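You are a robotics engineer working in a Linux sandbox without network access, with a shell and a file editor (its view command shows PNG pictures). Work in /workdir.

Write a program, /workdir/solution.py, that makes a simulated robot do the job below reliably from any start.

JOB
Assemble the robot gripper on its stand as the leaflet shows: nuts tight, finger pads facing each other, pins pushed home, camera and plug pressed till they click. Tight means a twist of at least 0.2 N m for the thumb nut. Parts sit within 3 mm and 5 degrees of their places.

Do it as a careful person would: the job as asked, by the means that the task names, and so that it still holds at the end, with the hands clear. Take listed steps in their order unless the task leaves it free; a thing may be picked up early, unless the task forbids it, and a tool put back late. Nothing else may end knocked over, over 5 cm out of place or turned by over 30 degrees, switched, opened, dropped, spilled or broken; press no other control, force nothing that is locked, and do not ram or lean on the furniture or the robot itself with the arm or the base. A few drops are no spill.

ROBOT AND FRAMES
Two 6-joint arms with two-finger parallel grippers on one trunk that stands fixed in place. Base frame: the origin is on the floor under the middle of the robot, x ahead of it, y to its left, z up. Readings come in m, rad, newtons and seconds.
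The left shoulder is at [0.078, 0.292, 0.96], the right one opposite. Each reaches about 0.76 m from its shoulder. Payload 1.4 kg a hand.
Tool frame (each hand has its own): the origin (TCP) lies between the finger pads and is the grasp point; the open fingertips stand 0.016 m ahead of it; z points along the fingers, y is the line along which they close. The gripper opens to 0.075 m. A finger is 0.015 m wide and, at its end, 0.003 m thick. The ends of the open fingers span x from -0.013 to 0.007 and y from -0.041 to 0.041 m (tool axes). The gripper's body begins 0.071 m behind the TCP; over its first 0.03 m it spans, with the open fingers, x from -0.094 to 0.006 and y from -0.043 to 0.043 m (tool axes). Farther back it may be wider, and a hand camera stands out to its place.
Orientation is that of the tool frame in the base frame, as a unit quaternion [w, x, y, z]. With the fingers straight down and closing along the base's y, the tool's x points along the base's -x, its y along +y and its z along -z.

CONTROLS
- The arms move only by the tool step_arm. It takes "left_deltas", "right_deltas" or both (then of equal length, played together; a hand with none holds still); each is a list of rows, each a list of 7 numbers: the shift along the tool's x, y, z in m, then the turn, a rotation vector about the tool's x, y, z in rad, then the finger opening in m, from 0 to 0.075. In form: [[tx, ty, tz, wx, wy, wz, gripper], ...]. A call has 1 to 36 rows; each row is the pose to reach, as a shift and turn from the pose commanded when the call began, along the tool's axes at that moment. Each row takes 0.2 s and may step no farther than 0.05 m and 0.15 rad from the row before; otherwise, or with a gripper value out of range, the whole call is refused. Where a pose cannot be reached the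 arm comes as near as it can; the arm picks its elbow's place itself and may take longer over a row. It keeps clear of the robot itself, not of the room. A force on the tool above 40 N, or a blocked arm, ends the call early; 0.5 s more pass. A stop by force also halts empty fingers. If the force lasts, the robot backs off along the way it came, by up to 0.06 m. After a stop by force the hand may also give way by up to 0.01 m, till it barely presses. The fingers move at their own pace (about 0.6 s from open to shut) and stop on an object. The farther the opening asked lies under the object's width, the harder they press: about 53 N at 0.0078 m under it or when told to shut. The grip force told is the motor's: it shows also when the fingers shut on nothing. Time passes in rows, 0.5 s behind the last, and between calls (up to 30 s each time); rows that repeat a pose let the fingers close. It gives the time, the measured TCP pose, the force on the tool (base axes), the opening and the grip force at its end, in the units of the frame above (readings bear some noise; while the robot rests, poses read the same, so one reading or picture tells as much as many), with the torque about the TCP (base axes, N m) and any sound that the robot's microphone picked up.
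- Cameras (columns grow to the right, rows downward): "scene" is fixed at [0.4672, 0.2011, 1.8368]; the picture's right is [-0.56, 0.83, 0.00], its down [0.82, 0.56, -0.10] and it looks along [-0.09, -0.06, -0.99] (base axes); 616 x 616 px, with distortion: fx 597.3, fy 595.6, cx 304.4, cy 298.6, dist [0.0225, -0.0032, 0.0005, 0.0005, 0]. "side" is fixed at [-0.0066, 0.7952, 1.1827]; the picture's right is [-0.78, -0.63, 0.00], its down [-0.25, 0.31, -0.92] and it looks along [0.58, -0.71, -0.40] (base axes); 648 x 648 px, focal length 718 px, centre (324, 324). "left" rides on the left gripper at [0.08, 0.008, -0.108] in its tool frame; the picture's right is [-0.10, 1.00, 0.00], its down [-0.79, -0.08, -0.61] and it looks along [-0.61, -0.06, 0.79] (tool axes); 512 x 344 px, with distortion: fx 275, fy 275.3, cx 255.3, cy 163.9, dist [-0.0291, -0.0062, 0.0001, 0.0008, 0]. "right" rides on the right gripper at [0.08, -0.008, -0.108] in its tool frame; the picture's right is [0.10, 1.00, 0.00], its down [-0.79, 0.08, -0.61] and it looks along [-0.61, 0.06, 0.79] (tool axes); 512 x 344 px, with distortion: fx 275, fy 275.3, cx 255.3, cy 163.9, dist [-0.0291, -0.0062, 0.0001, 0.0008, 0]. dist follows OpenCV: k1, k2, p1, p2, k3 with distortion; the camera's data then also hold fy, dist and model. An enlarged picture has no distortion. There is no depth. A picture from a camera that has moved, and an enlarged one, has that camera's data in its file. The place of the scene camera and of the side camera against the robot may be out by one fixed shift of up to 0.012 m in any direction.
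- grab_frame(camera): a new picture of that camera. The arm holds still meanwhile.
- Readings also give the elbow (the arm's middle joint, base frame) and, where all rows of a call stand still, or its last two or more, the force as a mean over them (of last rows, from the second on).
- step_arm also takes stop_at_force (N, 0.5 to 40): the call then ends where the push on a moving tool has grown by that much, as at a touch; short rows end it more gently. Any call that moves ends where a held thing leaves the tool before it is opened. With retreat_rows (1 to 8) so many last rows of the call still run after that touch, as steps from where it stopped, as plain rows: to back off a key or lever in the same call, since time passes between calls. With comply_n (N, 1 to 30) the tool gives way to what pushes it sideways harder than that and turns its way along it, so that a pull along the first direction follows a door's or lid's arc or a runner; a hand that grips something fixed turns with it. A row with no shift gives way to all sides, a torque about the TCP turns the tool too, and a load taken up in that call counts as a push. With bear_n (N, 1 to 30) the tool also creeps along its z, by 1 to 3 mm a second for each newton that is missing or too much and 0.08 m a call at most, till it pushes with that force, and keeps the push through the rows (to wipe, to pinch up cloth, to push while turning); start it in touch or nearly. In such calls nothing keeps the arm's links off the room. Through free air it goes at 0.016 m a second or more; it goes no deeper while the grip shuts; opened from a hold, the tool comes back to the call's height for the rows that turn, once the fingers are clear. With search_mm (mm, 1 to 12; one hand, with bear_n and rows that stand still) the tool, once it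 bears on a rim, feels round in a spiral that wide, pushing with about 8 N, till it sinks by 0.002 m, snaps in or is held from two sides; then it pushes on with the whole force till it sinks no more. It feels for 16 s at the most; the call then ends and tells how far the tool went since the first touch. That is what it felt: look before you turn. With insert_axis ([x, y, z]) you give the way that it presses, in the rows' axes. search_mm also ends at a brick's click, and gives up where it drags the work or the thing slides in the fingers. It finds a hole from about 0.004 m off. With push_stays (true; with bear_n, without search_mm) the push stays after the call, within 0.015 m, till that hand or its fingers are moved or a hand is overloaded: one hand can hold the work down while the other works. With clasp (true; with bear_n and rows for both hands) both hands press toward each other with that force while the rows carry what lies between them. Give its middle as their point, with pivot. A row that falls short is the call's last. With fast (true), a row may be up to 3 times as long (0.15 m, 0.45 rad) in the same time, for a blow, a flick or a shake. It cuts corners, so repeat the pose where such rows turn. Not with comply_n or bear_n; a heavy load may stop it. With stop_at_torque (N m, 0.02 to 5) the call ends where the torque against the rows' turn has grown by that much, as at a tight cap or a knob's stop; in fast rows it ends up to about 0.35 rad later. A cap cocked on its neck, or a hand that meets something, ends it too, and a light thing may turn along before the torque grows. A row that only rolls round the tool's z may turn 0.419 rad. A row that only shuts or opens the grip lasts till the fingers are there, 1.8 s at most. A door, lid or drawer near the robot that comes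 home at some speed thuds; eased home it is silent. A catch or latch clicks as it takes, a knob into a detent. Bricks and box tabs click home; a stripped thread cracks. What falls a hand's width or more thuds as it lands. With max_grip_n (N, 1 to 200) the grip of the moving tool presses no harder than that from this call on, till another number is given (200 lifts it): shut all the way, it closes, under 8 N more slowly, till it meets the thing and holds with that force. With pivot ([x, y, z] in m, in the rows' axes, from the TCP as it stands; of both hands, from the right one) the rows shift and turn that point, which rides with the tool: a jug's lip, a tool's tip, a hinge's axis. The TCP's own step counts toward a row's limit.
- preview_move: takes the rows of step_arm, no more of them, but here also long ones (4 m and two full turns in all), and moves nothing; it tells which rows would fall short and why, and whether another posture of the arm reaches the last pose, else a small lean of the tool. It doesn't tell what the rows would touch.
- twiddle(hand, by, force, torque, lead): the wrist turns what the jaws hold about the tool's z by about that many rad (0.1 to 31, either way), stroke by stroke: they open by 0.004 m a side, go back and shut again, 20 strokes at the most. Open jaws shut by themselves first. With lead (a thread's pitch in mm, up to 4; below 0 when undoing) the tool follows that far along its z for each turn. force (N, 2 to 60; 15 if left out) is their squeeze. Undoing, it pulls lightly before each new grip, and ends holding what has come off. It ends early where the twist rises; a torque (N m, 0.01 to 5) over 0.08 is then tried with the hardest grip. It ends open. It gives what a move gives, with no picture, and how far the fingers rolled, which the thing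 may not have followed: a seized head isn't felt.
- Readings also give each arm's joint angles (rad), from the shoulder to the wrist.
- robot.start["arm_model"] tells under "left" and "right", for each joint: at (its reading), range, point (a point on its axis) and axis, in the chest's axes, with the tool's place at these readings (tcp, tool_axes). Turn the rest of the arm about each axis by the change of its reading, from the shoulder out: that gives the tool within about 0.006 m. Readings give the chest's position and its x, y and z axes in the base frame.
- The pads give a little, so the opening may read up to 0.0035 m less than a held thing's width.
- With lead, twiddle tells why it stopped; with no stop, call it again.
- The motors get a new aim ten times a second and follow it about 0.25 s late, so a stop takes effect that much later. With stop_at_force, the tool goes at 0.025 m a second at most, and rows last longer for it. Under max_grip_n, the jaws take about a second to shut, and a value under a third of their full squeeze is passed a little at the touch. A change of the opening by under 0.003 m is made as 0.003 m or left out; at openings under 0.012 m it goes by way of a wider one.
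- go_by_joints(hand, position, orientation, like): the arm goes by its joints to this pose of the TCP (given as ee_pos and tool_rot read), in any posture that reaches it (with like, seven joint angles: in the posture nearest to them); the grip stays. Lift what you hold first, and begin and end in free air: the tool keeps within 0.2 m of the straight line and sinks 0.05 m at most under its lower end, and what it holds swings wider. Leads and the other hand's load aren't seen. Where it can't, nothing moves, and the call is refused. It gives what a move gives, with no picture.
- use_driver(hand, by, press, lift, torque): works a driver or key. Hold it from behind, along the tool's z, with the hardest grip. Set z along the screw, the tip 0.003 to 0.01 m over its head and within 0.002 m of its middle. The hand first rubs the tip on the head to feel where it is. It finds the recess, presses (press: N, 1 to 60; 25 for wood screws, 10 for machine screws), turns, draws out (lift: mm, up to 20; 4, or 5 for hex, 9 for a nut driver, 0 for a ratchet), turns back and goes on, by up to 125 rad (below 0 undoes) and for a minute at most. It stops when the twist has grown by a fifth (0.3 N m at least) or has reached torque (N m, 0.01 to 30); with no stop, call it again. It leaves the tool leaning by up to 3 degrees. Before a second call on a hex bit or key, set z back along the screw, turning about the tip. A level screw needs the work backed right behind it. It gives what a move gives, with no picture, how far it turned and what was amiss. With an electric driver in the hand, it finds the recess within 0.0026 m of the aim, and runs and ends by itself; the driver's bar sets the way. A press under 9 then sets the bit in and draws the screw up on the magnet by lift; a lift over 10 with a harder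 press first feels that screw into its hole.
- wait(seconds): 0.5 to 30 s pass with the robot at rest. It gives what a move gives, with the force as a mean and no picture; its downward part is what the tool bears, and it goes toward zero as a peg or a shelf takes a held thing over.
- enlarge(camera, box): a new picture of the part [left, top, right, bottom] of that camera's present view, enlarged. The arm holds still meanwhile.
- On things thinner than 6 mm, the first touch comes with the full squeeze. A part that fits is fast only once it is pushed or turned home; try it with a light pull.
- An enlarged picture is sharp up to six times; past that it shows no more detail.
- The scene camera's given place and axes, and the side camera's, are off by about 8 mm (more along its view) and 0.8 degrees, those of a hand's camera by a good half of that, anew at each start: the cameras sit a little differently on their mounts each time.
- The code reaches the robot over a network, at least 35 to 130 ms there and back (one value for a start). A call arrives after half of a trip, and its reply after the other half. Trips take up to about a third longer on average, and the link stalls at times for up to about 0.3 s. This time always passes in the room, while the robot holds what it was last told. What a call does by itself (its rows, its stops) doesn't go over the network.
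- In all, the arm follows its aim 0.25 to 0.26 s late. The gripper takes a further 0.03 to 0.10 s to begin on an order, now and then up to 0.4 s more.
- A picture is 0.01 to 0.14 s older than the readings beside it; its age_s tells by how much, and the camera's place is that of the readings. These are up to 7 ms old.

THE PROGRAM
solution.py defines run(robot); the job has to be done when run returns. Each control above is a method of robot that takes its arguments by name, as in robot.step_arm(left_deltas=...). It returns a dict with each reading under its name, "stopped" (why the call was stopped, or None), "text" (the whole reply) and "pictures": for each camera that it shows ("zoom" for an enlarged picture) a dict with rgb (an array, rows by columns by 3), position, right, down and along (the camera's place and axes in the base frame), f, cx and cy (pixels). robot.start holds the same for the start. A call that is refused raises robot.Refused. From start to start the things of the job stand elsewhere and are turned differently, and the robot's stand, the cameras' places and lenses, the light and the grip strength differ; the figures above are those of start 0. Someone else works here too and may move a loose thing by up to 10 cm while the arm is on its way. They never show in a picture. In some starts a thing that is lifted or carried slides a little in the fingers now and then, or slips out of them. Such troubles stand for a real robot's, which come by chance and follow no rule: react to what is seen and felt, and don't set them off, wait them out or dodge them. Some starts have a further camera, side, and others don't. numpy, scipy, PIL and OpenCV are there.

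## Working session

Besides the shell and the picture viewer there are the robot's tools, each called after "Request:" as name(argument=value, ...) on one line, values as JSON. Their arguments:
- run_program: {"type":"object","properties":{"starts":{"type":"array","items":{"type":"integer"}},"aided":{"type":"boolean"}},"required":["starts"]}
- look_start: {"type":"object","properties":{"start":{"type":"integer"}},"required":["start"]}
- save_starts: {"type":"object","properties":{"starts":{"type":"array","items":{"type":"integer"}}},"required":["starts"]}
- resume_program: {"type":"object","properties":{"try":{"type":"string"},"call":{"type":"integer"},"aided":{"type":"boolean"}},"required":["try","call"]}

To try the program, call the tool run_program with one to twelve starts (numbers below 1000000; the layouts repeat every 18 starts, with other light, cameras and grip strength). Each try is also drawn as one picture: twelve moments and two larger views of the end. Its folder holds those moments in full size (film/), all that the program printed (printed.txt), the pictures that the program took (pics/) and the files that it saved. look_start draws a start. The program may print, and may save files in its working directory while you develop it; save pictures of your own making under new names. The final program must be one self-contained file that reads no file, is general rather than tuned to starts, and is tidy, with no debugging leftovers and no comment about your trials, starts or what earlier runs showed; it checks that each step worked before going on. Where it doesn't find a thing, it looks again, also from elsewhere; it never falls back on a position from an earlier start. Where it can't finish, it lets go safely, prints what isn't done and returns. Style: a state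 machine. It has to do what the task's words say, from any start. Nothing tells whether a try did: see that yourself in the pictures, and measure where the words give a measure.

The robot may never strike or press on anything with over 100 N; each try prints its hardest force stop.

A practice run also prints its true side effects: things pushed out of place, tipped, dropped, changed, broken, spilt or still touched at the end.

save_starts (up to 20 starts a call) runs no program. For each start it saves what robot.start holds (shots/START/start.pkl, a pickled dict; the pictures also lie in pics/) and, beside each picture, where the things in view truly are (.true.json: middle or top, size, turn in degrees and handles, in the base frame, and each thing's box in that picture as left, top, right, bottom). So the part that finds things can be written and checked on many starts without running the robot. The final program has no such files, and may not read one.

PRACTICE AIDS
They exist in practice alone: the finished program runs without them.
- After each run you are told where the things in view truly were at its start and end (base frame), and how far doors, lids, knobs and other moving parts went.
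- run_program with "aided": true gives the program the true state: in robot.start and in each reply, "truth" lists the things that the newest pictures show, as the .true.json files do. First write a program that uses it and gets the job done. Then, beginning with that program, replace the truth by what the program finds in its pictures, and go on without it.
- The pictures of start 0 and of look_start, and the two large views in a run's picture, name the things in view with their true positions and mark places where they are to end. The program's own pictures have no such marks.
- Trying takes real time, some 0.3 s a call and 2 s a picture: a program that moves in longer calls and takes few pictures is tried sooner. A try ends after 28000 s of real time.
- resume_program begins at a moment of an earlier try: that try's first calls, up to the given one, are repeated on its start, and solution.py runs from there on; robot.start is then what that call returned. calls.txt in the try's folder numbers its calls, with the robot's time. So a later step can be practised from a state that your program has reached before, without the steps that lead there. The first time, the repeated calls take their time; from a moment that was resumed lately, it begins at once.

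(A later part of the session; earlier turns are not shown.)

```bash
cd /workdir; cat src/h_hand.py src/l_steps.py src/z_dev.py; cat tools/w.py
```

```text
# ---------------------------------------------------------------- the hands

OPEN = 0.075
TIP = 14.4
JAW_LEVELS = np.array([(TIP, -4.0, 2.8), (-0.8, -16.6, 5.3), (-13.9, -25, 7.5), (-30.6, -35.6, 14.5),
                       (-45, -90, 20.5), (-70, -94, 25)])
PLAY = spread(0.45, 0.09)
FRICTION = np.array([2.2, 7, 3, 3, 3.5, 2.8]) * 1e-3
STIFFNESS = np.array([80, 80, 80, 10, 10, 10.0])
WRIST = 2.4


def jaw_corners(z):
    """The corners (mm) of a shut jaw's section at the tool's z."""
    far, thick = (np.interp(-z, -JAW_LEVELS[:, 0], JAW_LEVELS[:, k]) for k in (1, 2))
    return np.array([(far, 0, z), (6.6, 0, z), (6.6, thick, z), (far, thick, z)])


def round_about(corners, step):
    """Points every `step` or so along a closed outline."""
    return np.vstack([np.linspace(a, b, int(np.linalg.norm(b - a) / step) + 1, endpoint=False)
                      for a, b in zip(corners, np.roll(corners, -1, 0))])


def block(x, y, z):
    return np.array([(a, b, c) for a in x for b in y for c in z], float)


class Gripper:
    """The gripper in its tool frame: as balls to keep clear with, as solids that hide things, and as an outline."""

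    def __init__(self):
        levels = [(TIP, 3.5), (10, 4), (6, 4), (1, 5), (-4, 5), (-9, 5), (-14, 5), (-20, 6), (-26, 6), (-32, 7),
                  (-38, 8), (-45, 9), (-54, 11), (-63, 11)]
        self.jaw = np.vstack([round_about(jaw_corners(z), step) for z, step in levels]) * MM
        plate = np.vstack([round_about(block((-90, 3), (-44, 44), [z])[[0, 1, 3, 2]], 13) for z in (-74, -94)])
        floor = block(np.linspace(-77, -10, 6), np.linspace(-31, 31, 6), [-74])
        more = [(-44, 0, z, 32) for z in (-115, -140, -166)] + [(x, 0, -116, 12) for x in (5, 25, 45, 65)]
        more += [(90, 0, -120, 24), (-1, 56, -80, 12), (-1, -56, -80, 12)]
        self.body = np.vstack([np.c_[plate, np.full(len(plate), 5)], np.c_[floor, np.full(len(floor), 5)], more]) * MM

    def jaws(self, opening):
        jaw = self.jaw + EY * opening / 2
        return np.vstack([jaw, jaw * [1, -1, 1]])

    def balls(self, opening):
        return np.vstack([np.pad(self.jaws(opening), ((0, 0), (0, 1))), self.body])

    @staticmethod
    @functools.lru_cache(64)
    def solids(opening):
        pieces = [block((-94, 8), (-65, 65), (-64, -100)), block((-76, -12), (-32, 32), (-100, -200)),
                  block((0, 105), (-20, 20), (-125, -140))]
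        for levels in ((TIP, -0.8, -13.9), (-13.9, -30.6), (-30.6, -45, -70)):
            corners = np.vstack([jaw_corners(z) for z in levels]) + EY * opening / 2 / MM
            pieces += [corners, corners * [1, -1, 1]]
        return [(N, far + MM, middle, radius + 2 * MM) for N, far, middle, radius in (hull(p * MM) for p in pieces)]

    @staticmethod
    @functools.lru_cache(8)
    def outline(opening):
        shape = Shape()
        for side in (np.array([1, 1, 1]), np.array([1, -1, 1])):
            inner = (np.array([(-35.6, 0, -30.6), (-16.6, 0, -0.8), (-4.2, 0, 13.2), (6.2, 0, 13.2)])
                     + EY * opening / 2 / MM) * side
            outer = (np.array([(6.5, 2.8, 13.6), (6.8, 7.5, -13.9), (7.1, 22.4, -50)]) + EY * opening / 2 / MM) * side
            for a, b in zip(inner, inner[1:]):
                shape.line(a, b, EX - EZ, -EY * side + EZ - EX)
            for a, b in zip(outer, outer[1:]):
                shape.line(a, b, EX - EZ, EY * side)
        return shape


GRIPPER = Gripper()


class Mishap(Exception):
    """A move did not go as it should."""


class Hand:
    """One arm. It is told where its tool should truly be, and makes up for the errors that the belief knows of."""

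    def __init__(self, robot, name, belief):
        model = robot.start["arm_model"][name]
        self.robot, self.name = robot, name
        self.side = 1 if name == "left" else -1
        self.kinematics = Kinematics(model, np.array(robot.start["chest position"]))
        A = adjoint(pose(self.kinematics.foot))
        self.base = Frame(belief, None, pose(), A @ spread([15, 15, 10], 1.2) @ A.T)
        self.joints = Joints(belief, self.base, self.kinematics)
        self.play = Frame(belief, self.joints, pose(), PLAY)
        self.tool = Frame(belief, self.play, pose(), spread([0.7, 0.7, 2], 0.2))
        self.told = pose(robot.start[name + "_ee_pos"], np.array(model["tool_axes"]).T)
        self.mount = inv(self.told) @ Picture(robot.start["pictures"][name]).told
        self.camera = Frame(belief, self.tool, self.mount, spread([2.6, 2.8, 5.4], 0.35))
        self.joints.read(self.kinematics.solve(self.told)[0])
        self.reply, self.asked, self.held, self.moves, self.clicks = robot.start, OPEN, None, 0, 0
        self.aim, self.sag, self.lag = self.q, np.zeros(6), np.zeros(6)

    @property
    def q(self):
        return self.joints.q

    @property
    def opening(self):
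        return self.reply[self.name + "_opening"]

    @property
    def force(self):
        return np.array(self.reply.get(self.name + "_mean force", self.reply[self.name + "_wrist_force"]))

    def read(self, told):
        """Take a new reading of the tool's pose."""
        way = np.linalg.norm(difference(self.told, told) * [1, 1, 1, 0.2, 0.2, 0.2])
        self.play.fade(math.exp(-way / 0.08), PLAY)
        self.told = told
        self.joints.read(self.kinematics.solve(told)[0])

    def take(self, reply):
        w, *xyz = reply[self.name + "_tool_rot"]
        self.reply = reply
        self.moves += 1
        heard = " ".join(line for line in reply["text"].splitlines() if line.startswith("heard"))
        self.clicks += heard.count("snap") + heard.count("click") - heard.count("pop")
        self.read(pose(reply[self.name + "_ee_pos"], Rotation.from_quat([*xyz, w]).as_matrix()))
        return reply

    def reach(self, T):
        """For many tool poses: roughly the joint readings there, and the room left within the arm's limits."""
        return self.kinematics.solve(inv(self.base.T) @ T, self.joints.errors[:6])

    def readings_for(self, T):
        """The joint readings at which the tool truly is at T."""
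        true = q = self.kinematics.solve(inv(self.base.T) @ T @ inv(self.play.local @ self.tool.local))[0]
        for _ in range(3):
            q = true - self.joints.terms(q, self.joints.lag_at(q)) @ self.joints.errors
        return q

    def balls(self, q, opening, load=None, at=None):
        """For many joint readings: the middles and the radii of balls that cover the forearm, the hand and a load."""
        _, elbow, pitch, wrist, T = self.kinematics.frames(q + self.joints.errors[:6])
        T = T if at is None else inv(self.base.T) @ at
        local = GRIPPER.balls(opening)
        if load is not None:
            local = np.vstack([local, np.c_[load, np.zeros(len(load))]])
        motor = np.cross(wrist - pitch, np.cross(EZ, (pitch - self.kinematics.foot) * [1, 1, 0]))
        motor /= np.linalg.norm(motor, axis=-1, keepdims=True)
        arm = [elbow + (pitch - elbow) * s for s in np.linspace(0, 1, 6)] + [wrist + motor * s for s in (-0.065, 0.04)]
        middles = np.concatenate([local[:, :3] @ T[:, :3, :3].transpose(0, 2, 1) + T[:, None, :3, 3], np.stack(arm, 1)], 1)
        return apply(self.base.T, middles), np.concatenate([local[:, 3], [0.05] * 6, [0.038] * 2])

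    def solids(self):
        """What the arm hides, in the room's frame."""
        middles, radii = self.balls(self.q[None], self.opening)
        cube = block(*[(-1, 1)] * 3)
        pieces = [np.vstack([middles[0, k] + 0.85 * radii[k] * cube for k in ends]) for ends in ((-8, -3), (-3, -2, -1))]
        return [hull(piece) for piece in pieces] + moved(GRIPPER.solids(self.opening), self.tool.T)

    def send(self, aims, openings, **options):
        """Give the motors a row of aims (joint angles), with more between them where a step is too long."""
        rows, last = [], self.aim
        for aim, opening in zip(aims, np.broadcast_to(openings, len(aims))):
            d = difference(*self.kinematics.frames(np.array([last, aim]))[-1])
            count = int(max(np.linalg.norm(d[:3]) / 0.046, np.linalg.norm(d[3:]) / 0.14)) + 1
            rows += [(q, float(np.clip(opening, 0, OPEN))) for q in np.linspace(last, aim, count + 1)[1:]]
            last = aim
        for k in range(0, len(rows), 36):
            part, openings = zip(*rows[k:k + 36])
            deltas = inv(self.kinematics.frames(self.aim)[-1]) @ self.kinematics.frames(np.array(part))[-1]
            deltas = [[*map(float, D[:3, 3]), *map(float, rotvec(D)), o] for D, o in zip(deltas, openings)]
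            reply = self.robot.step_arm(**{self.name + "_deltas": deltas}, **options)
            short = "out of reach" in reply["text"]
            for aim in [] if reply["stopped"] or short else part[:-1]:
                self.joints.pass_by(aim - self.sag - self.lag)
            self.aim, self.asked = part[-1], openings[-1]
            if self.take(reply)["stopped"] or short:
                self.anchor()
                if not reply["stopped"]:
                    raise Mishap("the arm could not follow")
                break
        if self.held and self.asked == 0 and self.opening < 3 * MM:
            raise Mishap(f"the {self.held.kind.name} has left the hand")
        return reply

    def anchor(self):
        """After a stop the motors' aim is not known, so set it to where the arm is."""
        self.aim = self.q
        with contextlib.suppress(self.robot.Refused):
            self.take(self.robot.go_by_joints(hand=self.name, position=self.told[:3, 3].tolist(), orientation=quat(self.told),
                                              like=list(self.reply[self.name + "_joint angles"])))

    def pushing(self, force, point):
        """The wrench in the tool's frame for a force at a point of the room."""
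        force, point = force @ self.tool.T[:3, :3], apply(inv(self.tool.T), point)
        return np.concatenate([force, np.cross(point, force)])

    def lever(self, q, T):
        """The lever that a push along the z of a pose has on the wrist, which bears no more than WRIST (N m)."""
        pitch = apply(inv(T) @ self.base.T, self.kinematics.frames(q + self.joints.errors[:6])[2])
        return np.linalg.norm(pitch[..., :2], axis=-1)

    def give(self, wrench):
        """How far the aim must lie beyond the joints for the tool to exert a force and torque (tool frame)."""
        return self.kinematics.jacobian(self.q).T @ wrench / STIFFNESS

    def follow(self, postures, openings=None, push=None, **options):
        """Go through joint readings that lie a row apart, aiming off by the sag and the friction.

        In touch with something, `push` is the wrench to exert, or one for each row. Else the sag is learnt anew.
        """
        aims, begin, last = [], self.q, self.q
        self.lag = (self.aim - self.q - self.sag).clip(-FRICTION, FRICTION)
        for q, wrench in zip(postures, np.broadcast_to(0 if push is None else push, (len(postures), 6))):
            self.lag, last = (self.lag + 4 * (q - last)).clip(-FRICTION, FRICTION), q
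            aims.append(np.clip(q + self.sag + self.lag + (self.give(wrench) if wrench.any() else 0), *self.kinematics.range.T))
        reply = self.send(aims, self.asked if openings is None else openings, **options)
        if reply["stopped"] and not options and not np.any(push):
            raise Mishap(reply["stopped"])
        if push is None and not reply["stopped"]:
            share = 0.4 + 0.6 * ramp(np.abs(postures[-1] - begin).max(), 0.03, 0.2)
            self.sag = (self.sag + share * (postures[-1] - self.q)).clip(-0.06, 0.06)
        return reply

    def spaced(self, corners, step=0.04):
        """Postures a row apart along straight lines in the joints' space."""
        out = []
        for a, b in zip(corners, corners[1:]):
            T = self.kinematics.frames(np.linspace(a, b, 9))[-1]
            size = np.array([difference(A, B) for A, B in zip(T, T[1:])]).reshape(8, 2, 3)
            count = int(8 * (np.linalg.norm(size, axis=2) / [step, 3.3 * step]).max()) + 1
            out.append(np.linspace(a, b, count + 1)[1:])
        return np.vstack(out)

    def line(self, *goals, step=0.02):
        """Postures that take the tool along straight lines through some poses."""
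        poses = []
        for A, B in zip((self.tool.T,) + goals, goals):
            d = difference(A, B)
            count = int(max(np.linalg.norm(d[:3]) / step, np.linalg.norm(d[3:]) / 0.12)) + 1
            poses += [between(A, B, (k + 1) / count) for k in range(count)]
        return np.array([self.readings_for(T) for T in poses])

    def go(self, *goals, step=0.02, opening=None, **options):
        return self.follow(self.line(*goals, step=step), opening, **options)

    def grip(self, opening, **options):
        return self.follow(np.array([self.q] * 3), opening, **options)


def folded(swing):
    """Joint angles with the hand drawn in, high over the bench; the swing counts toward the other arm."""
    return np.array([swing, -0.48, 2.0, 1.46, math.pi / 2, 0.7])


# ---------------------------------------------------------------- the leaflet

THREAD, PITCH, TIGHT = 6.2 * MM, 1 * MM, 0.3


class Step:
    """One part of the leaflet: its seat on a host (mm), how deep it goes in along its own z, and how hard (N).

    It is home when it is seen to stand out by less than `slack` (mm). `turns` are the ends of a stroke that screws
    it on; `clicks` counts the joints that have clicked once it is in.
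    """

    def __init__(self, kind, host, at, depth, push, R=None, slack=1.5, turns=(), clicks=0):
        self.kind, self.host, self.seat = kind, host, pose(np.array(at) * MM, R)
        self.depth, self.lead, self.push, self.slack = depth * MM, min(depth / 3, 5) * MM, push, slack * MM
        self.turns, self.clicks = turns, clicks
        self.thing, self.out, self.tight, self.tries = None, self.depth, False, 0

    @property
    def done(self):
        return self.thing is not None and self.thing.fitted

    def goal(self, out=0.0):
        return (self.host.thing.T if self.host.done else self.host.goal()) @ self.seat @ pose(EZ * out)

    def place(self):
        poses = [self.goal() @ twin for twin in self.kind.twins()]
        return Place(poses, poses[0][:3, 2] * (self.depth + 8 * MM), self.turns, self.push)


def leaflet():
    stand = Step(STAND, None, (0, 0, 0), 0, 0)
    spacer = Step(SPACER, stand, (0, 0, 41.8), 42, 8, slack=3)
    bracket = Step(BRACKET, stand, (0, 0, 53.8), 30, 8, slack=3)
    body = Step(BODY, stand, (0, 0, 63.8), 20, 8, slack=3)
    nuts = [Step(NUT, stand, (x, 0, 71.5), 12, 4, turns=(-0.45, 0.45)) for x in (-57, 57)]
    fingers = [Step(FINGER, body, (x, 0, 46.2), 20, 8, rot(EZ * math.pi * (x > 0))) for x in (-17, 17)]
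    pins = [Step(PIN, body, (x, 15, 57.1), 30, 11, FRONT, slack=1.8) for x in (-17, 17)]
    camera = Step(CAMERA, bracket, (0, -56, 10), 9, 28, clicks=1)
    plug = Step(PLUG, camera, (15, 0, 18), 9.2, 24, clicks=2)
    return [stand, spacer, bracket, body, *nuts, *fingers, *pins, camera, plug]


# ================================================================ DEV
import os, pickle, time, sys, traceback, glob
np.set_printoptions(precision=3, suppress=True, linewidth=200)
LOG = open("log.txt", "w", buffering=1)
def log(*a): print(f"[{DEV['calls']}|{time.time()-DEV['t0']:.0f}]", *a, file=LOG)
DEV = {'calls': 0, 't0': time.time(), 'n': 0}
class Counting:
    def __init__(s, robot): s._r = robot
    def __getattr__(s, k):
        v = getattr(s._r, k)
        if k in ('start', 'Refused'): return v
        def call(**kw):
            r = v(**kw); DEV['calls'] += 1
            if k not in ('enlarge', 'grab_frame'):
                h = 'left' if 'left_deltas' in kw or kw.get('hand') == 'left' else 'right'
                rows = kw.get(h + '_deltas')
                o = {a: b for a, b in kw.items() if not a.endswith('_deltas')}
                extra = [l for l in r['text'].split('\n') if not l.startswith(('left_', 'right_', 'time', 'chest'))]
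                log('  ', k.replace('step_arm', 'mv'), h[0], len(rows or ()), (np.array(rows[-1]) * [1e3, 1e3, 1e3, 57.3, 57.3, 57.3, 1e3]).round(1) if rows else '', o or '', 'F', r.get(h + '_mean force', r[h + '_wrist_force']), 'M', r[h + '_wrist_torque'], 'o', round(r[h + '_opening'] * 1e3, 1), r[h + '_grasp_force'], 'STOP ' + str(r['stopped']) if r['stopped'] else '', ' '.join(l for l in extra if 'allow a turn' not in l and l != r['stopped'])[:300])
            return r
        return call
def _shared():
    d = {}
    for k, v in globals().items():
        if isinstance(v, Kind): d[k] = v; d[k + '.shape'] = v.shape
        elif isinstance(v, type) and v.__module__ == Kind.__module__: d[k] = v
    return d
def save_state(job, name):
    ids = {id(v): k for k, v in _shared().items()}; ids[id(job.world.scene.robot)] = 'robot'
    class P(pickle.Pickler):
        def persistent_id(s, o): return ids.get(id(o))
    w = job.world; room = w.room
    for e in [w.scene, *w.eyes.values()]: e.kept = []
    keep = room and (room.cells, room.voxels, room.maps)
    if room: room.cells = room.voxels = room.maps = None
    with open(f"ck_{DEV['calls']}_{name}.pkl", 'wb') as f: P(f).dump((DEV['calls'], job))
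    if room: room.cells, room.voxels, room.maps = keep
def load_state(path, robot):
    d = _shared(); d['robot'] = robot
    class U(pickle.Unpickler):
        def persistent_load(s, k): return d[k]
    DEV['calls'], job = U(open(path, 'rb')).load()
    room = job.world.room
    if room: room.cells = room._grid(room.CELL, [1, 1, 0])[:, :, 0]; room.voxels = room._grid(room.VOXEL, [1, 1, 1])
    return job
def overlay(fit, name):
    pic, s = fit.picture, fit.sight
    im = (255 * (pic.raw / 255.) ** 0.8).astype(np.uint8)
    if len(s.X) and s.found is not None:
        for p, w, k in zip(s.project(fit.M)[0], s.misses(fit.M, 1.5)[1], s.kind):
            x, y = np.round(p).astype(int)
            if 0 <= x < im.shape[1] and 0 <= y < im.shape[0]: im[y:y + 2, x:x + 2] = ((0, 255, 0) if k != CREASE else (0, 255, 255)) if w > 0.3 else (255, 0, 255)
    os.makedirs('ov', exist_ok=True); DEV['n'] += 1
    cv2.imwrite(f"ov/{DEV['n']:04d}_{DEV['calls']}_{name}.jpg", im[..., ::-1], [cv2.IMWRITE_JPEG_QUALITY, 92])
_fit = World.fit
def fit_logged(s, eye, frame, shape, blockers):
    M0 = frame.seen_from(eye.frame)[0]; sd = np.sqrt(np.diag(frame.doubt(eye.frame)))
    f = _fit(s, eye, frame, shape, blockers)
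    name = frame.kind.name.split()[-1] + str(s.things.index(frame) if frame in s.things else '') if hasattr(frame, 'kind') else 'jaws'
    if f is not None:
        if DEV.get('rec') and name != 'jaws' and f.support > 0.25: pickle.dump((frame.kind.name, f.picture.raw, f.picture.f, f.picture.centre, f.picture.table, f.M, frame.doubt(eye.frame), blockers, eye.name, frame.parent is not None), open('fits.pkl', 'ab'))
        overlay(f, eye.name + '_' + name); d = difference(M0, f.M)
        log(f"  fit#{DEV['n']} {eye.name} {name} sup {f.support:.2f} like {f.likeness:.2f} shown {f.shown*1e3:.0f} sur {f.surprise:.0f} z{f.picture.f/eye.lens.f:.1f} d", (d * [1e3, 1e3, 1e3, 57.3, 57.3, 57.3]).round(1), f"sd {np.linalg.norm(sd[:3])*1e3:.1f} {np.linalg.norm(sd[3:])*57.3:.1f}")
    return f
World.fit = fit_logged
_cand = World.candidates
def cand_logged(s, eye, kinds, *a, **k):
    out = _cand(s, eye, kinds, *a, **k)
    log('cand', eye.name, ' | '.join(f"{kd.name.split()[-1]} {m:.2f} {apply(T, kd.middle)[:2]}" for m, kd, T in out[:6]))
    return out
World.candidates = cand_logged
_send = Hand.send
def send_logged(s, aims, *a, **k):
    before = s.aim, s.q
    r = _send(s, aims, *a, **k)
    pickle.dump(dict(hand=s.name, before=before, aims=np.array(aims), q=s.q, sag=s.sag, W=np.r_[s.force @ s.told[:3, :3], 0, 0, 0], J=s.kinematics.jacobian(s.q), stop=r['stopped'], call=DEV['calls'], o=s.opening), open('moves.pkl', 'ab'))
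    return r
Hand.send = send_logged
def off(A, B): return (difference(A, B) * [1e3, 1e3, 1e3, 57.3, 57.3, 57.3]).round(1)
def report(job):
    for t in job.world.things: log(t.kind.name, t.middle, f"yaw {heading(t.T[:3,0])/DEG:.1f} up", t.T[2, :3].round(2), f"trust {t.trust:.2f}")
    for h in job.world.hands: log(h.name, 'off', h.joints.errors[:6] / DEG, 'tool', difference(pose(), h.tool.local)[:3] / MM, 'cam', difference(h.mount, h.camera.local)[:3] / MM)
def STATE(job, state):
    if state.__name__ in ('choose',): save_state(job, state.__name__)
    log('STATE', state.__name__)
    return None if DEV.get('until', lambda j, s: False)(job, state) else state()
def drive(job, state, until=lambda job, state: False):
    while state and not until(job, state):
        if state.__name__ in ('choose', 'bring'): save_state(job, state.__name__)
        log('STATE', state.__name__); state = state()
    save_state(job, 'end')
def resume(run, calls, robot):
    return upgrade(load_state(glob.glob(f'/workdir/runs/{run:03d}_*/ck_{calls}_*')[0], robot), robot)
def upgrade(job, robot):
    job.robot = robot
    for s, n in zip(job.steps, leaflet()):
        s.seat, s.depth, s.push, s.turns, s.lead, s.clicks, s.slack = n.seat, n.depth, n.push, n.turns, n.lead, n.clicks, n.slack
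        for k, v in vars(n).items(): vars(s).setdefault(k, v)
    for h in job.world.hands: vars(h).setdefault('clicks', 0); h.kinematics.range[0, 1] = 1.25; h.kinematics.range[2, 0] = 0.39
    for t in job.world.things: vars(t).setdefault('explained', np.zeros(3))
    for k, v in dict(banned=[], sought=set(), lost_at=None, taken_from=None, engaged=False, mishaps=0).items(): vars(job).setdefault(k, v)
    return job
def run(robot):
    robot = Counting(robot)
    try:
        exec(open('/workdir/exp.py').read(), {**globals(), 'robot': robot})
    except Exception:
        traceback.print_exc(file=LOG); print(traceback.format_exc()[-600:])
import sys; sys.path.insert(0,'/workdir/tools')
def log(*a): pass
exec(open('/workdir/tools/dev.py').read())
src=open('/workdir/src/z_dev.py').read();exec(src[src.index('def upgrade'):src.index('def run(')])
def ck(run,calls):
    r,s=run.split('_');return upgrade(load(glob.glob(f'/workdir/runs/{int(r):03d}_start{s}/ck_{calls}_*')[0]),None)
def chain_of(p):
    tot,chain=p._search();print('total',round(tot,1))
    for k in chain or []: print(why(p,k), 'at',p.entries[k][3][:3,3],'up',p.entries[k][3][2,:3].round(1))
def best(p,pl,n=5,skew0=False):
    ids=np.array([k for k,e in enumerate(p.entries) if e[0]==pl and (not skew0 or apart(e[3],p.thing.T)<1e-4 or any(apart(e[3],p.thing.T@t)<1e-4 for t in p.thing.kind.twins()))],int)
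    un=ids[~p.checked[ids]]
    for k in range(0,len(un),50): p._check(un[k:k+50])
    print(' place',pl,len(ids))
    for k in ids[np.argsort(p.cost[ids])[:n]]: print(why(p,k))
```

```bash
cd /workdir; cat src/j_world.py src/i_room.py
```

```text
# ---------------------------------------------------------------- seeing and keeping clear

class Thing(Frame):
    """A part or a fixture. `trust` adds up how well the pictures bore it out."""

    def __init__(self, belief, kind, T):
        super().__init__(belief, None, T, spread(0.05, 0.05))
        self.kind, self.shape = kind, kind.shape
        self.fitted, self.trust = False, 0.0
        self.settled = self.explained = np.zeros(3)

    @property
    def middle(self):
        return apply(self.T, self.kind.middle)

    @property
    def rise(self):
        """How high the thing that bears it is; 0 on the bench."""
        height = apply(self.T, self.shape.cloud)[:, 2].min() - BENCH
        return height * (height > 4 * MM)


def in_jaws(local, size):
    """The covariance of a held thing's pose, which the jaws fix only along the line in which they close."""
    A = adjoint(inv(local))
    return A @ spread([size, 0.25, size], [0.3, 1.2 * size, 0.3]) @ A.T


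class Ghost:
    """The room that a part is going to take."""

    def __init__(self, kind, T):
        self.kind, self.shape, self.T, self.middle = kind, kind.shape, T, apply(T, kind.middle)


class Eye:
    """A camera. It keeps a few of its pictures until an arm moves."""

    def __init__(self, robot, name, frame, hand=None):
        self.robot, self.name, self.frame, self.hand = robot, name, frame, hand
        self.lens = Picture(robot.start["pictures"][name])
        self.table = self.lens.table
        self.kept, self.kept_at = [], None

    def box_round(self, uv):
        """The part of the view to enlarge so as to show some pixels; None if that is about the whole."""
        size = self.lens.size
        low, high = uv.min(0).clip(0, size), uv.max(0).clip(0, size)
        share = max(((high - low + 12) / size).max(), 1 / 6)
        if share > 0.8:
            return None
        low = ((low + high - share * size) / 2).clip(0, size * (1 - share))
        return [int(v) for v in (*low, *np.minimum(low + share * size + 1, size))]

    def shoot(self, box):
        reply = self.robot.enlarge(camera=self.name, box=box) if box else self.robot.grab_frame(camera=self.name)
        picture = Picture(reply["pictures"]["zoom" if box else self.name])
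        if self.hand:
            self.hand.read(picture.told @ inv(self.hand.mount))
        self.kept = self.kept[:1] + self.kept[1:][-3:] + [picture]
        return picture


class World:
    """What the robot knows, and its ways to learn more."""

    def __init__(self, robot):
        self.belief = Belief()
        self.hands = [Hand(robot, name, self.belief) for name in ("left", "right")]
        self.eyes = {hand: Eye(robot, hand.name, hand.camera, hand) for hand in self.hands}
        told = Picture(robot.start["pictures"]["scene"]).told
        self.scene = Eye(robot, "scene", Frame(self.belief, None, told, spread([9, 9, 15], 0.8)))
        self.things, self.stand, self.room = [], None, None

    def blockers(self, eye, but=None):
        """The solids that may hide something from an eye, in its frame."""
        into = inv(eye.frame.T)
        solids = [solid for thing in self.things if thing is not but for solid in moved(thing.shape.solids, into @ thing.T)]
        if eye.hand:
            return solids + moved(GRIPPER.solids(eye.hand.opening)[3:], into @ eye.hand.tool.T)
        return solids + [solid for hand in self.hands for solid in moved(hand.solids(), into)]

    def picture(self, eye, X=None, margin=0.0):
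        """A picture of the whole view, or one enlarged round the points X with a margin (m)."""
        moves = sum(hand.moves for hand in self.hands)
        if eye.kept_at != moves:
            eye.kept, eye.kept_at = [], moves
        box, C = None, eye.lens.ray(np.array([(0, 0), eye.lens.size - 1]))
        if X is not None:
            C = apply(inv(eye.frame.T), X)
            C = np.vstack([C + margin * np.array([1, 1, 0]), C - margin * np.array([1, 1, 0])])
            C = C[C[:, 2] > 0.02]
            uv = eye.lens.pixels(C)
            if not eye.lens.inside(uv).any():
                return None
            box, C = eye.box_round(uv), C[eye.lens.inside(uv)]
        wanted = eye.lens.f * (eye.lens.size[0] / (box[2] - box[0]) if box else 1)
        for picture in eye.kept:
            if picture.f > 0.7 * wanted and picture.inside(picture.pixels(C), -1).all():
                return picture
        picture = eye.shoot(box)
        self._tint(eye, picture)
        return picture

    def _tint(self, eye, picture):
        """Read the bench top's tints where it should show."""
        camera = eye.frame.T
        uv = np.stack(np.meshgrid(*[np.linspace(5, n - 6, 26) for n in picture.size]), -1).reshape(-1, 2)
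        spots = on_plane(picture, camera, uv, BENCH)
        X = apply(inv(camera), spots)
        bare = self.room.seen_bare(spots) if self.room else np.linalg.norm(spots[:, :2] - [0.45, 0], axis=1) < 0.35
        picture.table = eye.table
        picture.read_table(uv[bare][~hidden(X[bare], np.zeros(3), self.blockers(eye), None, 3 * MM)])
        eye.table = picture.table

    def fit(self, eye, frame, shape, blockers):
        """Fit a shape where it is believed to be, in a picture enlarged to suit."""
        margin = 3 * math.sqrt(np.linalg.eigvalsh(frame.doubt(eye.frame)[:3, :3])[-1]) + 3 * MM
        picture = self.picture(eye, apply(frame.T, shape.rows[::5, :3]), margin)
        if picture is None:
            return None
        return Fit(picture, shape, frame.seen_from(eye.frame)[0], frame.doubt(eye.frame), blockers)

    def _hiding(self, eye, thing):
        """The solids in front of a thing, or None if too little of it can show."""
        M = thing.seen_from(eye.frame)[0]
        blockers = in_the_way(self.blockers(eye, thing), apply(M, thing.kind.middle), thing.kind.radius + 0.02)
        sight = Sight(eye.lens, thing.shape, M, blockers, 0.5)
        return blockers if len(sight.X) * sight.length > 0.8 * thing.kind.radius else None

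    def take_bearings(self, eye):
        """Place a hand's camera roughly by where the things show in its whole view."""
        picture = self.picture(eye)
        for thing in sorted(self.things, key=lambda t: -t.kind.radius * (1 + (t.kind is BRACKET))):
            blockers = self._hiding(eye, thing)
            if blockers is not None:
                fit = Fit(picture, thing.shape, thing.seen_from(eye.frame)[0], thing.doubt(eye.frame), blockers)
                if fit.merit > 0.3 and fit.sight.framed > 0.6:
                    self.belief.learn(thing, eye.frame, fit.M, *fit.place_only())

    def watch(self, eye, thing):
        """Look at a thing and learn from it. Returns how well it showed (0 to 1), or None if it can't show there."""
        blockers = self._hiding(eye, thing)
        fit = None if blockers is None else self.fit(eye, thing, thing.shape, blockers)
        if fit is None or not fit.shown:
            return None
        if fit.surprise > 25 and fit.merit > 0.35 and not thing.fitted and not thing.parent:
            thing.loosen(at_rest(thing.kind, thing.T, 4, 4, 1, 1))
            fit = self.fit(eye, thing, thing.shape, blockers)
        merit = fit.merit if fit.surprise < 30 else 0.0
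        if merit > 0.35:
            self.belief.learn(thing, eye.frame, fit.M, fit.H, fit.g)
        thing.trust += (merit - 0.42) * min(fit.shown / (3 * thing.kind.radius), 1) * (1 if eye.hand else 0.3)
        return merit

    def examine(self, eye, thing):
        """Watch a loose thing, after trying whether it lies, or sits in the jaws, otherwise than believed."""
        kind, blockers = thing.kind, self._hiding(eye, thing)
        picture = None if blockers is None else self.picture(eye, apply(thing.T, thing.shape.cloud), 0.012)
        if picture is None:
            return None
        if thing is eye.hand.held:
            thing.loosen(in_jaws(thing.local, 0.3))
        fit = Fit(picture, thing.shape, thing.seen_from(eye.frame)[0], thing.doubt(eye.frame), blockers)
        merit = fit.merit * (fit.surprise < 30)
        rival = None
        if thing is not eye.hand.held:
            rival = hunt(picture, eye.frame.T, kind, thing.middle, 15, self.blockers(eye, thing), True, thing.rise)
            if rival and rival.merit > max(merit + 0.07, 0.35):
                self.lay(thing, eye.frame.T @ rival.M)
        elif merit < 0.42:
            starts = [turned(EY * turn * DEG, EZ * 0.008) @ thing.local for turn in range(-20, 21, 4)]
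            rival = max((Fit(picture, thing.shape, inv(eye.frame.local) @ local, in_jaws(local, 3), blockers)
                         for local in starts), key=lambda entry: entry.merit * entry.shown * (1 - 10 * apart(entry.M, fit.M)))
            if rival.merit > 0.35 and rival.merit * rival.shown > 1.35 * merit * fit.shown:
                thing.loosen(in_jaws(thing.local, 5))
                self.belief.learn(thing, eye.frame, rival.M, rival.H, rival.g)
        log('examine', kind.name, f'{fit.merit:.2f} sur {fit.surprise:.0f}', rival and f'{rival.merit:.2f} {off(fit.M, rival.M)}')
        merit = self.watch(eye, thing)
        if kind is NUT and merit and merit > 0.25 and self._upturned(eye, thing, picture, blockers):
            lift = apply(thing.T, thing.shape.cloud)[:, 2].min() - apply(thing.T @ OVER, thing.shape.cloud)[:, 2].min()
            if thing.parent:
                thing.shift_by(OVER)
            else:
                self.lay(thing, pose(EZ * lift) @ thing.T @ OVER)
            return self.watch(eye, thing)
        return merit

    @staticmethod
    def _upturned(eye, nut, picture, blockers):
        """Whether the ring of a nut's collar tells that the other end shows than is believed."""
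        M = nut.seen_from(eye.frame)[0]
        facing = -unit(apply(M, NUT.middle)) @ M[:3, 2]
        ring = Fit(picture, COLLAR, M if facing > 0 else M @ OVER, spread([0.5, 0.5, 0.8], 0.5), blockers)
        log('ring', round(facing, 2), round(ring.support, 2), round(ring.shown / MM))
        return abs(facing) > 0.6 and ring.shown > 0.04 and (ring.support > 0.42) == (facing > 0)

    def watch_jaws(self, hand):
        """The jaws' outline tells how the camera sits on the hand."""
        fit = self.fit(self.eyes[hand], hand.tool, GRIPPER.outline(hand.opening), [])
        if fit.support > 0.4 and fit.surprise < 30:
            self.belief.learn(hand.tool, hand.camera, fit.M, fit.H, fit.g)
        return fit.support

    def candidates(self, eye, kinds, count, near=None, thorough=False, rise=0.0, but=None):
        """Resting things of some kinds that an eye sees and that are not known yet: (merit, kind, pose), best first."""
        whole, camera, found = self.picture(eye), eye.frame.T, []
        blockers = self.blockers(eye, but)

        def region(X):
            reach = np.min([np.linalg.norm((X - hand.kinematics.foot)[..., :2], axis=-1) for hand in self.hands], 0)
            return ((reach < 0.78) & (self.room.on_bench(X, 0.002) if self.room else X[..., 0] > 0.25)
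                    & (near is None or np.linalg.norm((X - near)[..., :2], axis=-1) < 0.16))

        for kind in kinds:
            reach = max(0.6 * kind.radius, 0.015)
            spots = likely_spots(whole, camera, kind, region, rise)
            spots = spots[~hidden(apply(inv(camera), spots), np.zeros(3), blockers, None, 0.0)]
            if self.room and len(spots):
                spots = spots[self.room.distances(spots)[0] > -0.025]
            for spot in spots[:count]:
                picture = self.picture(eye, spot[None], 1.2 * kind.radius + reach)
                fit = picture and hunt(picture, camera, kind, spot, reach / MM, blockers, thorough, rise)
                if fit and fit.merit > 0.33 and fit.shown > 1.2 * kind.radius and (not rise or self.borne(kind, camera @ fit.M)):
                    found.append((fit.merit * math.sqrt(fit.sight.framed), kind, camera @ fit.M))
        found.sort(key=lambda entry: -entry[0])
        best, known = [], [(0, thing.kind, thing.T) for thing in self.things if thing is not but]
        for merit, kind, T in found:
            if not any(overlap(kind, T, other, U) for _, other, U in best + known):
                best.append((merit, kind, T))
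        return best

    def borne(self, kind, T):
        """Whether a thing would touch a bigger one with its foot."""
        X = apply(T, kind.shape.cloud)
        foot = X[X[:, 2] < X[:, 2].min() + 2 * MM]
        return any(other.shape.distance(apply(inv(other.T), foot)).min() < 3 * MM + 0.1 * (foot[0, 2] - BENCH)
                   for other in self.things if other.kind.radius > 0.9 * kind.radius and other.kind is not kind)

    def lay(self, thing, T):
        """Believe no more than that a thing rests about at T: flat if that is nearly so, and maybe on another thing."""
        kind, flat = thing.kind, laid_flat(thing.kind, T)
        if apart(flat, T) > 3.5 * MM:
            return thing.reset(None, T, at_rest(kind, T, 15, 5, 5, 5))
        return thing.reset(None, flat, at_rest(kind, flat, 15, 5, 6 if self.borne(kind, flat) else 0.4, 0.5))

    def add(self, eye, kind, T):
        thing = Thing(self.belief, kind, T)
        self.lay(thing, T)
        self.things.append(thing)
        self.watch(eye, thing)
        thing.trust = min(thing.trust, 0.1)
        return thing

    def clearance(self, X, radii, but=None, within=0.03, ghosts=()):
        """For rows of balls: each row's least distance to hard things, to piles and to the bench top."""
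        flat = X.reshape(-1, 3)
        hard, piles = self.room.distances(flat)
        hard = np.minimum(hard, to_trunk(flat))
        low, high = flat.min(0) - 0.09, flat.max(0) + 0.09
        reach = np.broadcast_to(radii, X.shape[:-1]).ravel() + within
        for thing in (*self.things, *ghosts):
            middle, radius = thing.middle, thing.kind.radius
            if thing is not but and (middle + radius > low).all() and (middle - radius < high).all():
                near = np.flatnonzero(((flat - middle) ** 2).sum(1) < (radius + reach) ** 2)
                hard[near] = np.minimum(hard[near], thing.shape.distance(apply(inv(thing.T), flat[near])))
        return [(d.reshape(X.shape[:-1]) - radii).min(-1) for d in (hard, piles, flat[:, 2] - BENCH)]


def to_trunk(X):
    """How far points are from the slab that carries the arms and from the arms' feet."""
    x, y, z = X[:, 0], np.abs(X[:, 1]), X[:, 2]
    slab = np.maximum(np.maximum(x - 0.16, y - 0.45), z - 0.89)
    return np.minimum(slab, np.maximum(np.hypot(x - 0.06, y - 0.3) - 0.06, z - 0.99))


def overlap(kind, T, other, U):
    """Whether two things would take up the same room."""
    if kind.radius > other.radius:
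        kind, T, other, U = other, U, kind, T
    X = apply(inv(U) @ T, kind.middle + 0.7 * (kind.shape.cloud - kind.middle))
    return (other.shape.distance(X) < 0).mean() > 0.1


# ---------------------------------------------------------------- the room

class Room:
    """The bench and whatever stands on or round it that is not a known thing.

    Its frame lies on the bench top under the stand, with y toward the back. Wide patches at the back that no camera
    has seen as bare bench are leaflets, which lean back. Whatever else hides the bench from the scene camera is a
    pile of voxels, from which each later view carves those that it looks through. Only dark piles count as tall,
    and none reaches far out over its foot.
    """

    CELL, VOXEL, LEAN = 2 * MM, 8 * MM, 14 * DEG
    LOW, SIZE = np.array([-0.72, -0.32, 0]), np.array([1.44, 0.68, 0.208])

    def __init__(self, stand, picture, camera):
        self.cells = self._grid(self.CELL, [1, 1, 0])[:, :, 0]
        self.voxels = self._grid(self.VOXEL, [1, 1, 1])
        self.T = stand
        self.T = stand @ turned(EZ * self._skew(picture, camera))
        self.eye = apply(inv(self.T), camera[:3, 3])
        self.floor = np.zeros(self.cells.shape[:2], bool)
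        self.air = np.zeros(self.voxels.shape[:3], bool)
        self.see(picture, camera)
        self.top = self.floor.copy()
        self.in_view = picture.inside(picture.pixels(apply(inv(camera) @ self.T, self.cells)), 2)
        bench = self._big(ndimage.binary_opening(self.floor, iterations=3), 2000)
        ranges = [self.cells[:, 0, 0][bench.sum(1) > 20], self.cells[0, :, 1][bench.sum(0) > 20]]
        self.low, self.high = np.array([(ticks.min(), ticks.max()) for ticks in ranges]).T
        self.maps = None

    def _grid(self, step, axes):
        ticks = [low + (np.arange(round(size / step)) + 0.5) * step if used else [0]
                 for low, size, used in zip(self.LOW, self.SIZE, axes)]
        return np.stack(np.meshgrid(*ticks, indexing="ij"), -1).astype(np.float32)

    @staticmethod
    def _light(picture, share):
        return picture.rgb.max(2) > share * picture.table[2]

    def _width(self, X, picture, camera, mask=None):
        """For points in the room's frame: how wide (m) the bare bench, or a mask, shows round each."""
        if mask is None:
            mask = cv2.medianBlur(picture.maps(1)[TABLE, BORDER:-BORDER, BORDER:-BORDER], 3) > 0.5
        width = cv2.distanceTransform(mask.astype(np.uint8), cv2.DIST_L2, 3).clip(0, 99)
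        C = apply(inv(camera) @ self.T, X)
        uv = picture.pixels(C)
        at = np.round(uv).clip(0, picture.size - 1).astype(int)
        return width[at[..., 1], at[..., 0]] * C[..., 2].clip(0) / picture.f * picture.inside(uv)

    @staticmethod
    def _big(mask, area):
        labels = ndimage.label(mask)[0]
        return (np.bincount(labels.ravel()) > area)[labels] & mask

    def _skew(self, picture, camera):
        """The direction of the bench's long edges."""
        bench = self._big(self._width(self.cells, picture, camera) > 0, 2000)
        rim = self.cells[bench & ~ndimage.binary_erosion(bench, iterations=2)]
        rim = rim[picture.inside(picture.pixels(apply(inv(camera) @ self.T, rim)), 8) & (rim[:, 1] < -0.08)]
        turns = np.arange(-12, 12.1, 0.25) * DEG
        counts = [np.histogram(rim @ rot(EZ * turn)[:, 1], np.arange(-0.5, 0, 4 * MM))[0].max() for turn in turns]
        return turns[np.argmax(counts)] if max(counts) > 100 else 0.0

    def see(self, picture, camera):
        self.floor |= self._width(self.cells, picture, camera) > 0
        self.air[~self.air] = self._width(self.voxels[~self.air], picture, camera) > 0.75 * self.VOXEL
        high = ~self.air & (self.voxels[..., 2] > 0.065)
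        self.air[high] = self._width(self.voxels[high], picture, camera, self._light(picture, 0.7)) > 0.75 * self.VOXEL
        self.maps = None

    def explain(self, shape, T):
        """A known thing accounts for the room it takes and for the bench that it hides from the scene camera."""
        T = inv(self.T) @ T
        near = np.linalg.norm(self.cells - T[:3, 3], axis=-1) < 0.2
        behind = hidden(self.cells[near], self.eye, moved(shape.solids, T), None, 7 * MM)
        self.floor[near] |= behind
        self.top[near] |= behind
        near = np.linalg.norm(self.voxels - T[:3, 3], axis=-1) < 0.15
        self.air[near] |= shape.distance(apply(inv(T), self.voxels[near])) < 12 * MM
        X = apply(T, shape.cloud)[:, :2]
        self.low, self.high = np.minimum(self.low, X.min(0) - 0.01), np.maximum(self.high, X.max(0) + 0.01)
        self.maps = None

    def _build(self):
        u, v = self.cells[..., 0], self.cells[..., 1]
        within = ((self.cells[..., :2] > self.low + 6 * MM) & (self.cells[..., :2] < self.high - 6 * MM)).all(-1)
        taken = (~ndimage.binary_opening(self.floor, iterations=2) | ~within) & (v > 0.05)
        boards = cv2.morphologyEx(taken.astype(np.uint8), cv2.MORPH_OPEN, np.ones((101, 45))) > 0
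        to_boards = (ndimage.distance_transform_edt(~boards) - ndimage.distance_transform_edt(boards)) * self.CELL
        front = v[boards & (np.abs(u) < 0.1)].min(initial=1.0)
        piles = ~np.where(self.in_view, self.top, self.floor) & within & (v < front - 8 * MM)
        piles = self._big(ndimage.binary_opening(piles), 20)
        piles = ndimage.binary_dilation(piles, iterations=2)
        X = self.voxels[~self.air]
        shadows = self.eye + (X - self.eye) * self.eye[2] / (self.eye[2] - X[:, 2:])
        solid = ~self.air
        solid[~self.air] = ndimage.map_coordinates(piles, (shadows - self.LOW)[:, :2].T / self.CELL - 0.5, order=0)
        solid &= (ndimage.distance_transform_edt(~solid[..., :3].any(2)) * self.VOXEL < 0.05)[..., None]
        solid = np.pad(self._big(solid, 3), ((0, 0), (0, 0), (0, 6)))
        self.maps = to_boards, ndimage.distance_transform_edt(~solid) * self.VOXEL

    def seen_bare(self, X):
        at = (apply(inv(self.T), X) - self.LOW)[:, :2].T / self.CELL - 0.5
        return ndimage.map_coordinates(self.floor, at, order=0)

    def on_bench(self, X, margin=0.0):
        X = apply(inv(self.T), X)[..., :2]
        return ((X > self.low + margin) & (X < self.high - margin)).all(-1)

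    def distances(self, X):
        """How far points are from the bench's surroundings, and how far from the piles."""
        if self.maps is None:
            self._build()
        low, high, (to_boards, to_piles) = self.low, self.high, self.maps
        u, v, h = (X := apply(inv(self.T), X)).T
        ends = np.maximum(np.minimum(u - low[0], high[0] - u) + 0.018, low[1] - 0.03 - v)
        at = np.stack([u - self.LOW[0], v - h * math.tan(self.LEAN) - self.LOW[1]]) / self.CELL - 0.5
        boards = np.maximum(ndimage.map_coordinates(to_boards, at, order=0, mode="nearest"), h - 0.31)
        piles = ndimage.map_coordinates(to_piles, (X - self.LOW).T / self.VOXEL - 0.5, order=1, cval=0.2)
        return np.minimum(np.minimum(ends, high[1] + 0.01 - v), boards), piles - 2 * MM
```

```bash
cd /workdir; sed -n 296,405p src/m_job.py
```

```text
        return None

    def make_way(self, things):
        """A plan to move a part that lies next to one of those that can't be taken, if there is one."""
        plans = [Plan(self.world, other, step, self.banned, aside=True) for step in self.steps if not step.done
                 for other in self.loose(step.kind) if other.trust > SURE and other not in things
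                 and min(np.linalg.norm(other.middle - thing.middle) for thing in things) < 0.07 + other.kind.radius]
        return min((plan for plan in plans if plan.total < np.inf), key=lambda plan: plan.total, default=None)

    def choose(self):
        todo = [step for step in self.steps if not step.done]
        if not todo:
            return self.finish
        self.check_bench()
        if any(self.lacking(step.kind) and step.kind not in self.sought for step in todo):
            return self.find
        things = [thing for thing in self.loose(todo[0].kind) if thing.trust > 0]
        todo[0].tries += 1
        if todo[0].tries > 14:
            return self.finish
        if not things:
            todo[0].tries += 5
            self.sought.discard(todo[0].kind)
            return self.look_in_seat
        self.plan = self.move_aside() or min((Plan(self.world, thing, step, self.banned) for thing in things
                                              for step in todo if step.kind is thing.kind), key=lambda plan: plan.total)
        if self.plan.total == np.inf:
            self.plan = self.make_way(things)
        if self.plan is None:
            if hand := self.view(things[0].middle, 0.25, todo[0].tries % 3 - 1.0):
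                self.look_round(hand)
                self.world.examine(self.world.eyes[hand], things[0])
            return self.choose
        log('PLAN', self.plan.thing.kind.name, self.plan.hand.name, f'{self.plan.total:.1f}', self.plan.final, 'take', (self.plan.thing.T @ self.plan.skew @ self.plan.grasp)[:3, 2], 'leave', (self.plan.end @ self.plan.grasp)[:3, 2], self.plan.end[:3, 3])
        return self.take

    # ---- handling a part

    def take(self):
        world, plan, hand, thing = self.world, self.plan, self.plan.hand, self.plan.thing
        eye, expected = world.eyes[hand], thing.T

        def behind(back):
            return thing.T @ plan.skew @ plan.grasp @ pose(-EZ * back)

        opening = self.widest(thing, plan.width, behind(0), plan.back)
        self.travel(hand, hand.readings_for(behind(self.farthest(hand, behind(0), plan.back, 0.05, opening))), opening)
        world.take_bearings(eye)
        world.watch_jaws(hand)
        self.look(hand, *self.neighbours(thing))
        merit = world.examine(eye, thing)
        if merit is not None and merit < SEEN:
            return self.lose(thing)
        if apart(expected, thing.T) > 0.01:
            return self.choose
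        hand.go(behind(plan.back - 5 * MM))
        merit = self.servo(hand, lambda: behind(plan.back - 5 * MM), [thing], 2.5 * MM)[0]
        if merit is not None and merit < 0.2:
            return self.back_off
        self.taken_from = thing.T @ plan.skew
        if not self.grasp(hand, thing, plan.grasp, plan.width, plan.skew):
            return self.back_off
        out = plan.places[0].out
        hand.go(shifted(out * [1, 1, 0.11], hand.tool.T), shifted(out, hand.tool.T), step=0.008)
        return self.carry

    def back_off(self):
        """Leave a part alone that could not be gripped, and avoid that grasp from now on."""
        plan, hand, thing = self.plan, self.plan.hand, self.plan.thing
        self.banned.append((hand, thing.T @ plan.skew @ plan.grasp))
        back = self.farthest(hand, hand.tool.T, 0.02, 0.05, hand.asked)
        hand.go(hand.tool.T @ pose(-EZ * back), step=0.01)
        thing.loosen(at_rest(thing.kind, thing.T, 2, 3))
        merit = self.world.examine(self.world.eyes[hand], thing)
        return self.lose(thing) if merit is not None and merit < SEEN else self.choose

    def carry(self):
        """See how the part sits in the jaws, and plan anew if that is not as planned."""
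        plan, hand, thing = self.plan, self.plan.hand, self.plan.thing
        self.world.examine(self.world.eyes[hand], thing)
        if apart(inv(thing.local), plan.grasp) > 5 * MM:
            plan = Plan(self.world, thing, plan.step, self.banned, plan.ghosts, plan.aside)
            if plan.total == np.inf:
                return self.put_back
            self.plan = plan
        return self.bring if plan.final else self.set_down

    def put_back(self):
        """Set the part down on a free place, or else where it was taken, and avoid this grasp from now on."""
        plan = self.plan
        self.banned.append((plan.hand, self.taken_from @ plan.grasp))
        self.plan = Plan(self.world, plan.thing, plan.step, self.banned, aside=True)
        if self.plan.total == np.inf:
            self.plan, plan.end = plan, self.taken_from
        return self.set_down

    def set_down(self):
        plan, hand, thing = self.plan, self.plan.hand, self.plan.thing

        def over(height):
            return shifted(EZ * height, plan.end) @ inv(thing.local)

        self.travel(hand, hand.readings_for(over(0.03)))
        self.recheck(hand)
        self.look(hand, *self.neighbours(thing))
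        self.servo(hand, lambda: over(4 * MM), [thing], 1.5 * MM, 0.02)
        hand.go(over(0), step=0.002, push=hand.pushing(-2 * EZ, thing.middle))
        log('down', off(plan.end, thing.T))
        T = shifted((thing.middle - apply(plan.end, thing.kind.middle)) * [1, 1, 0], plan.end)
        self.let_go(hand, plan.back)
```

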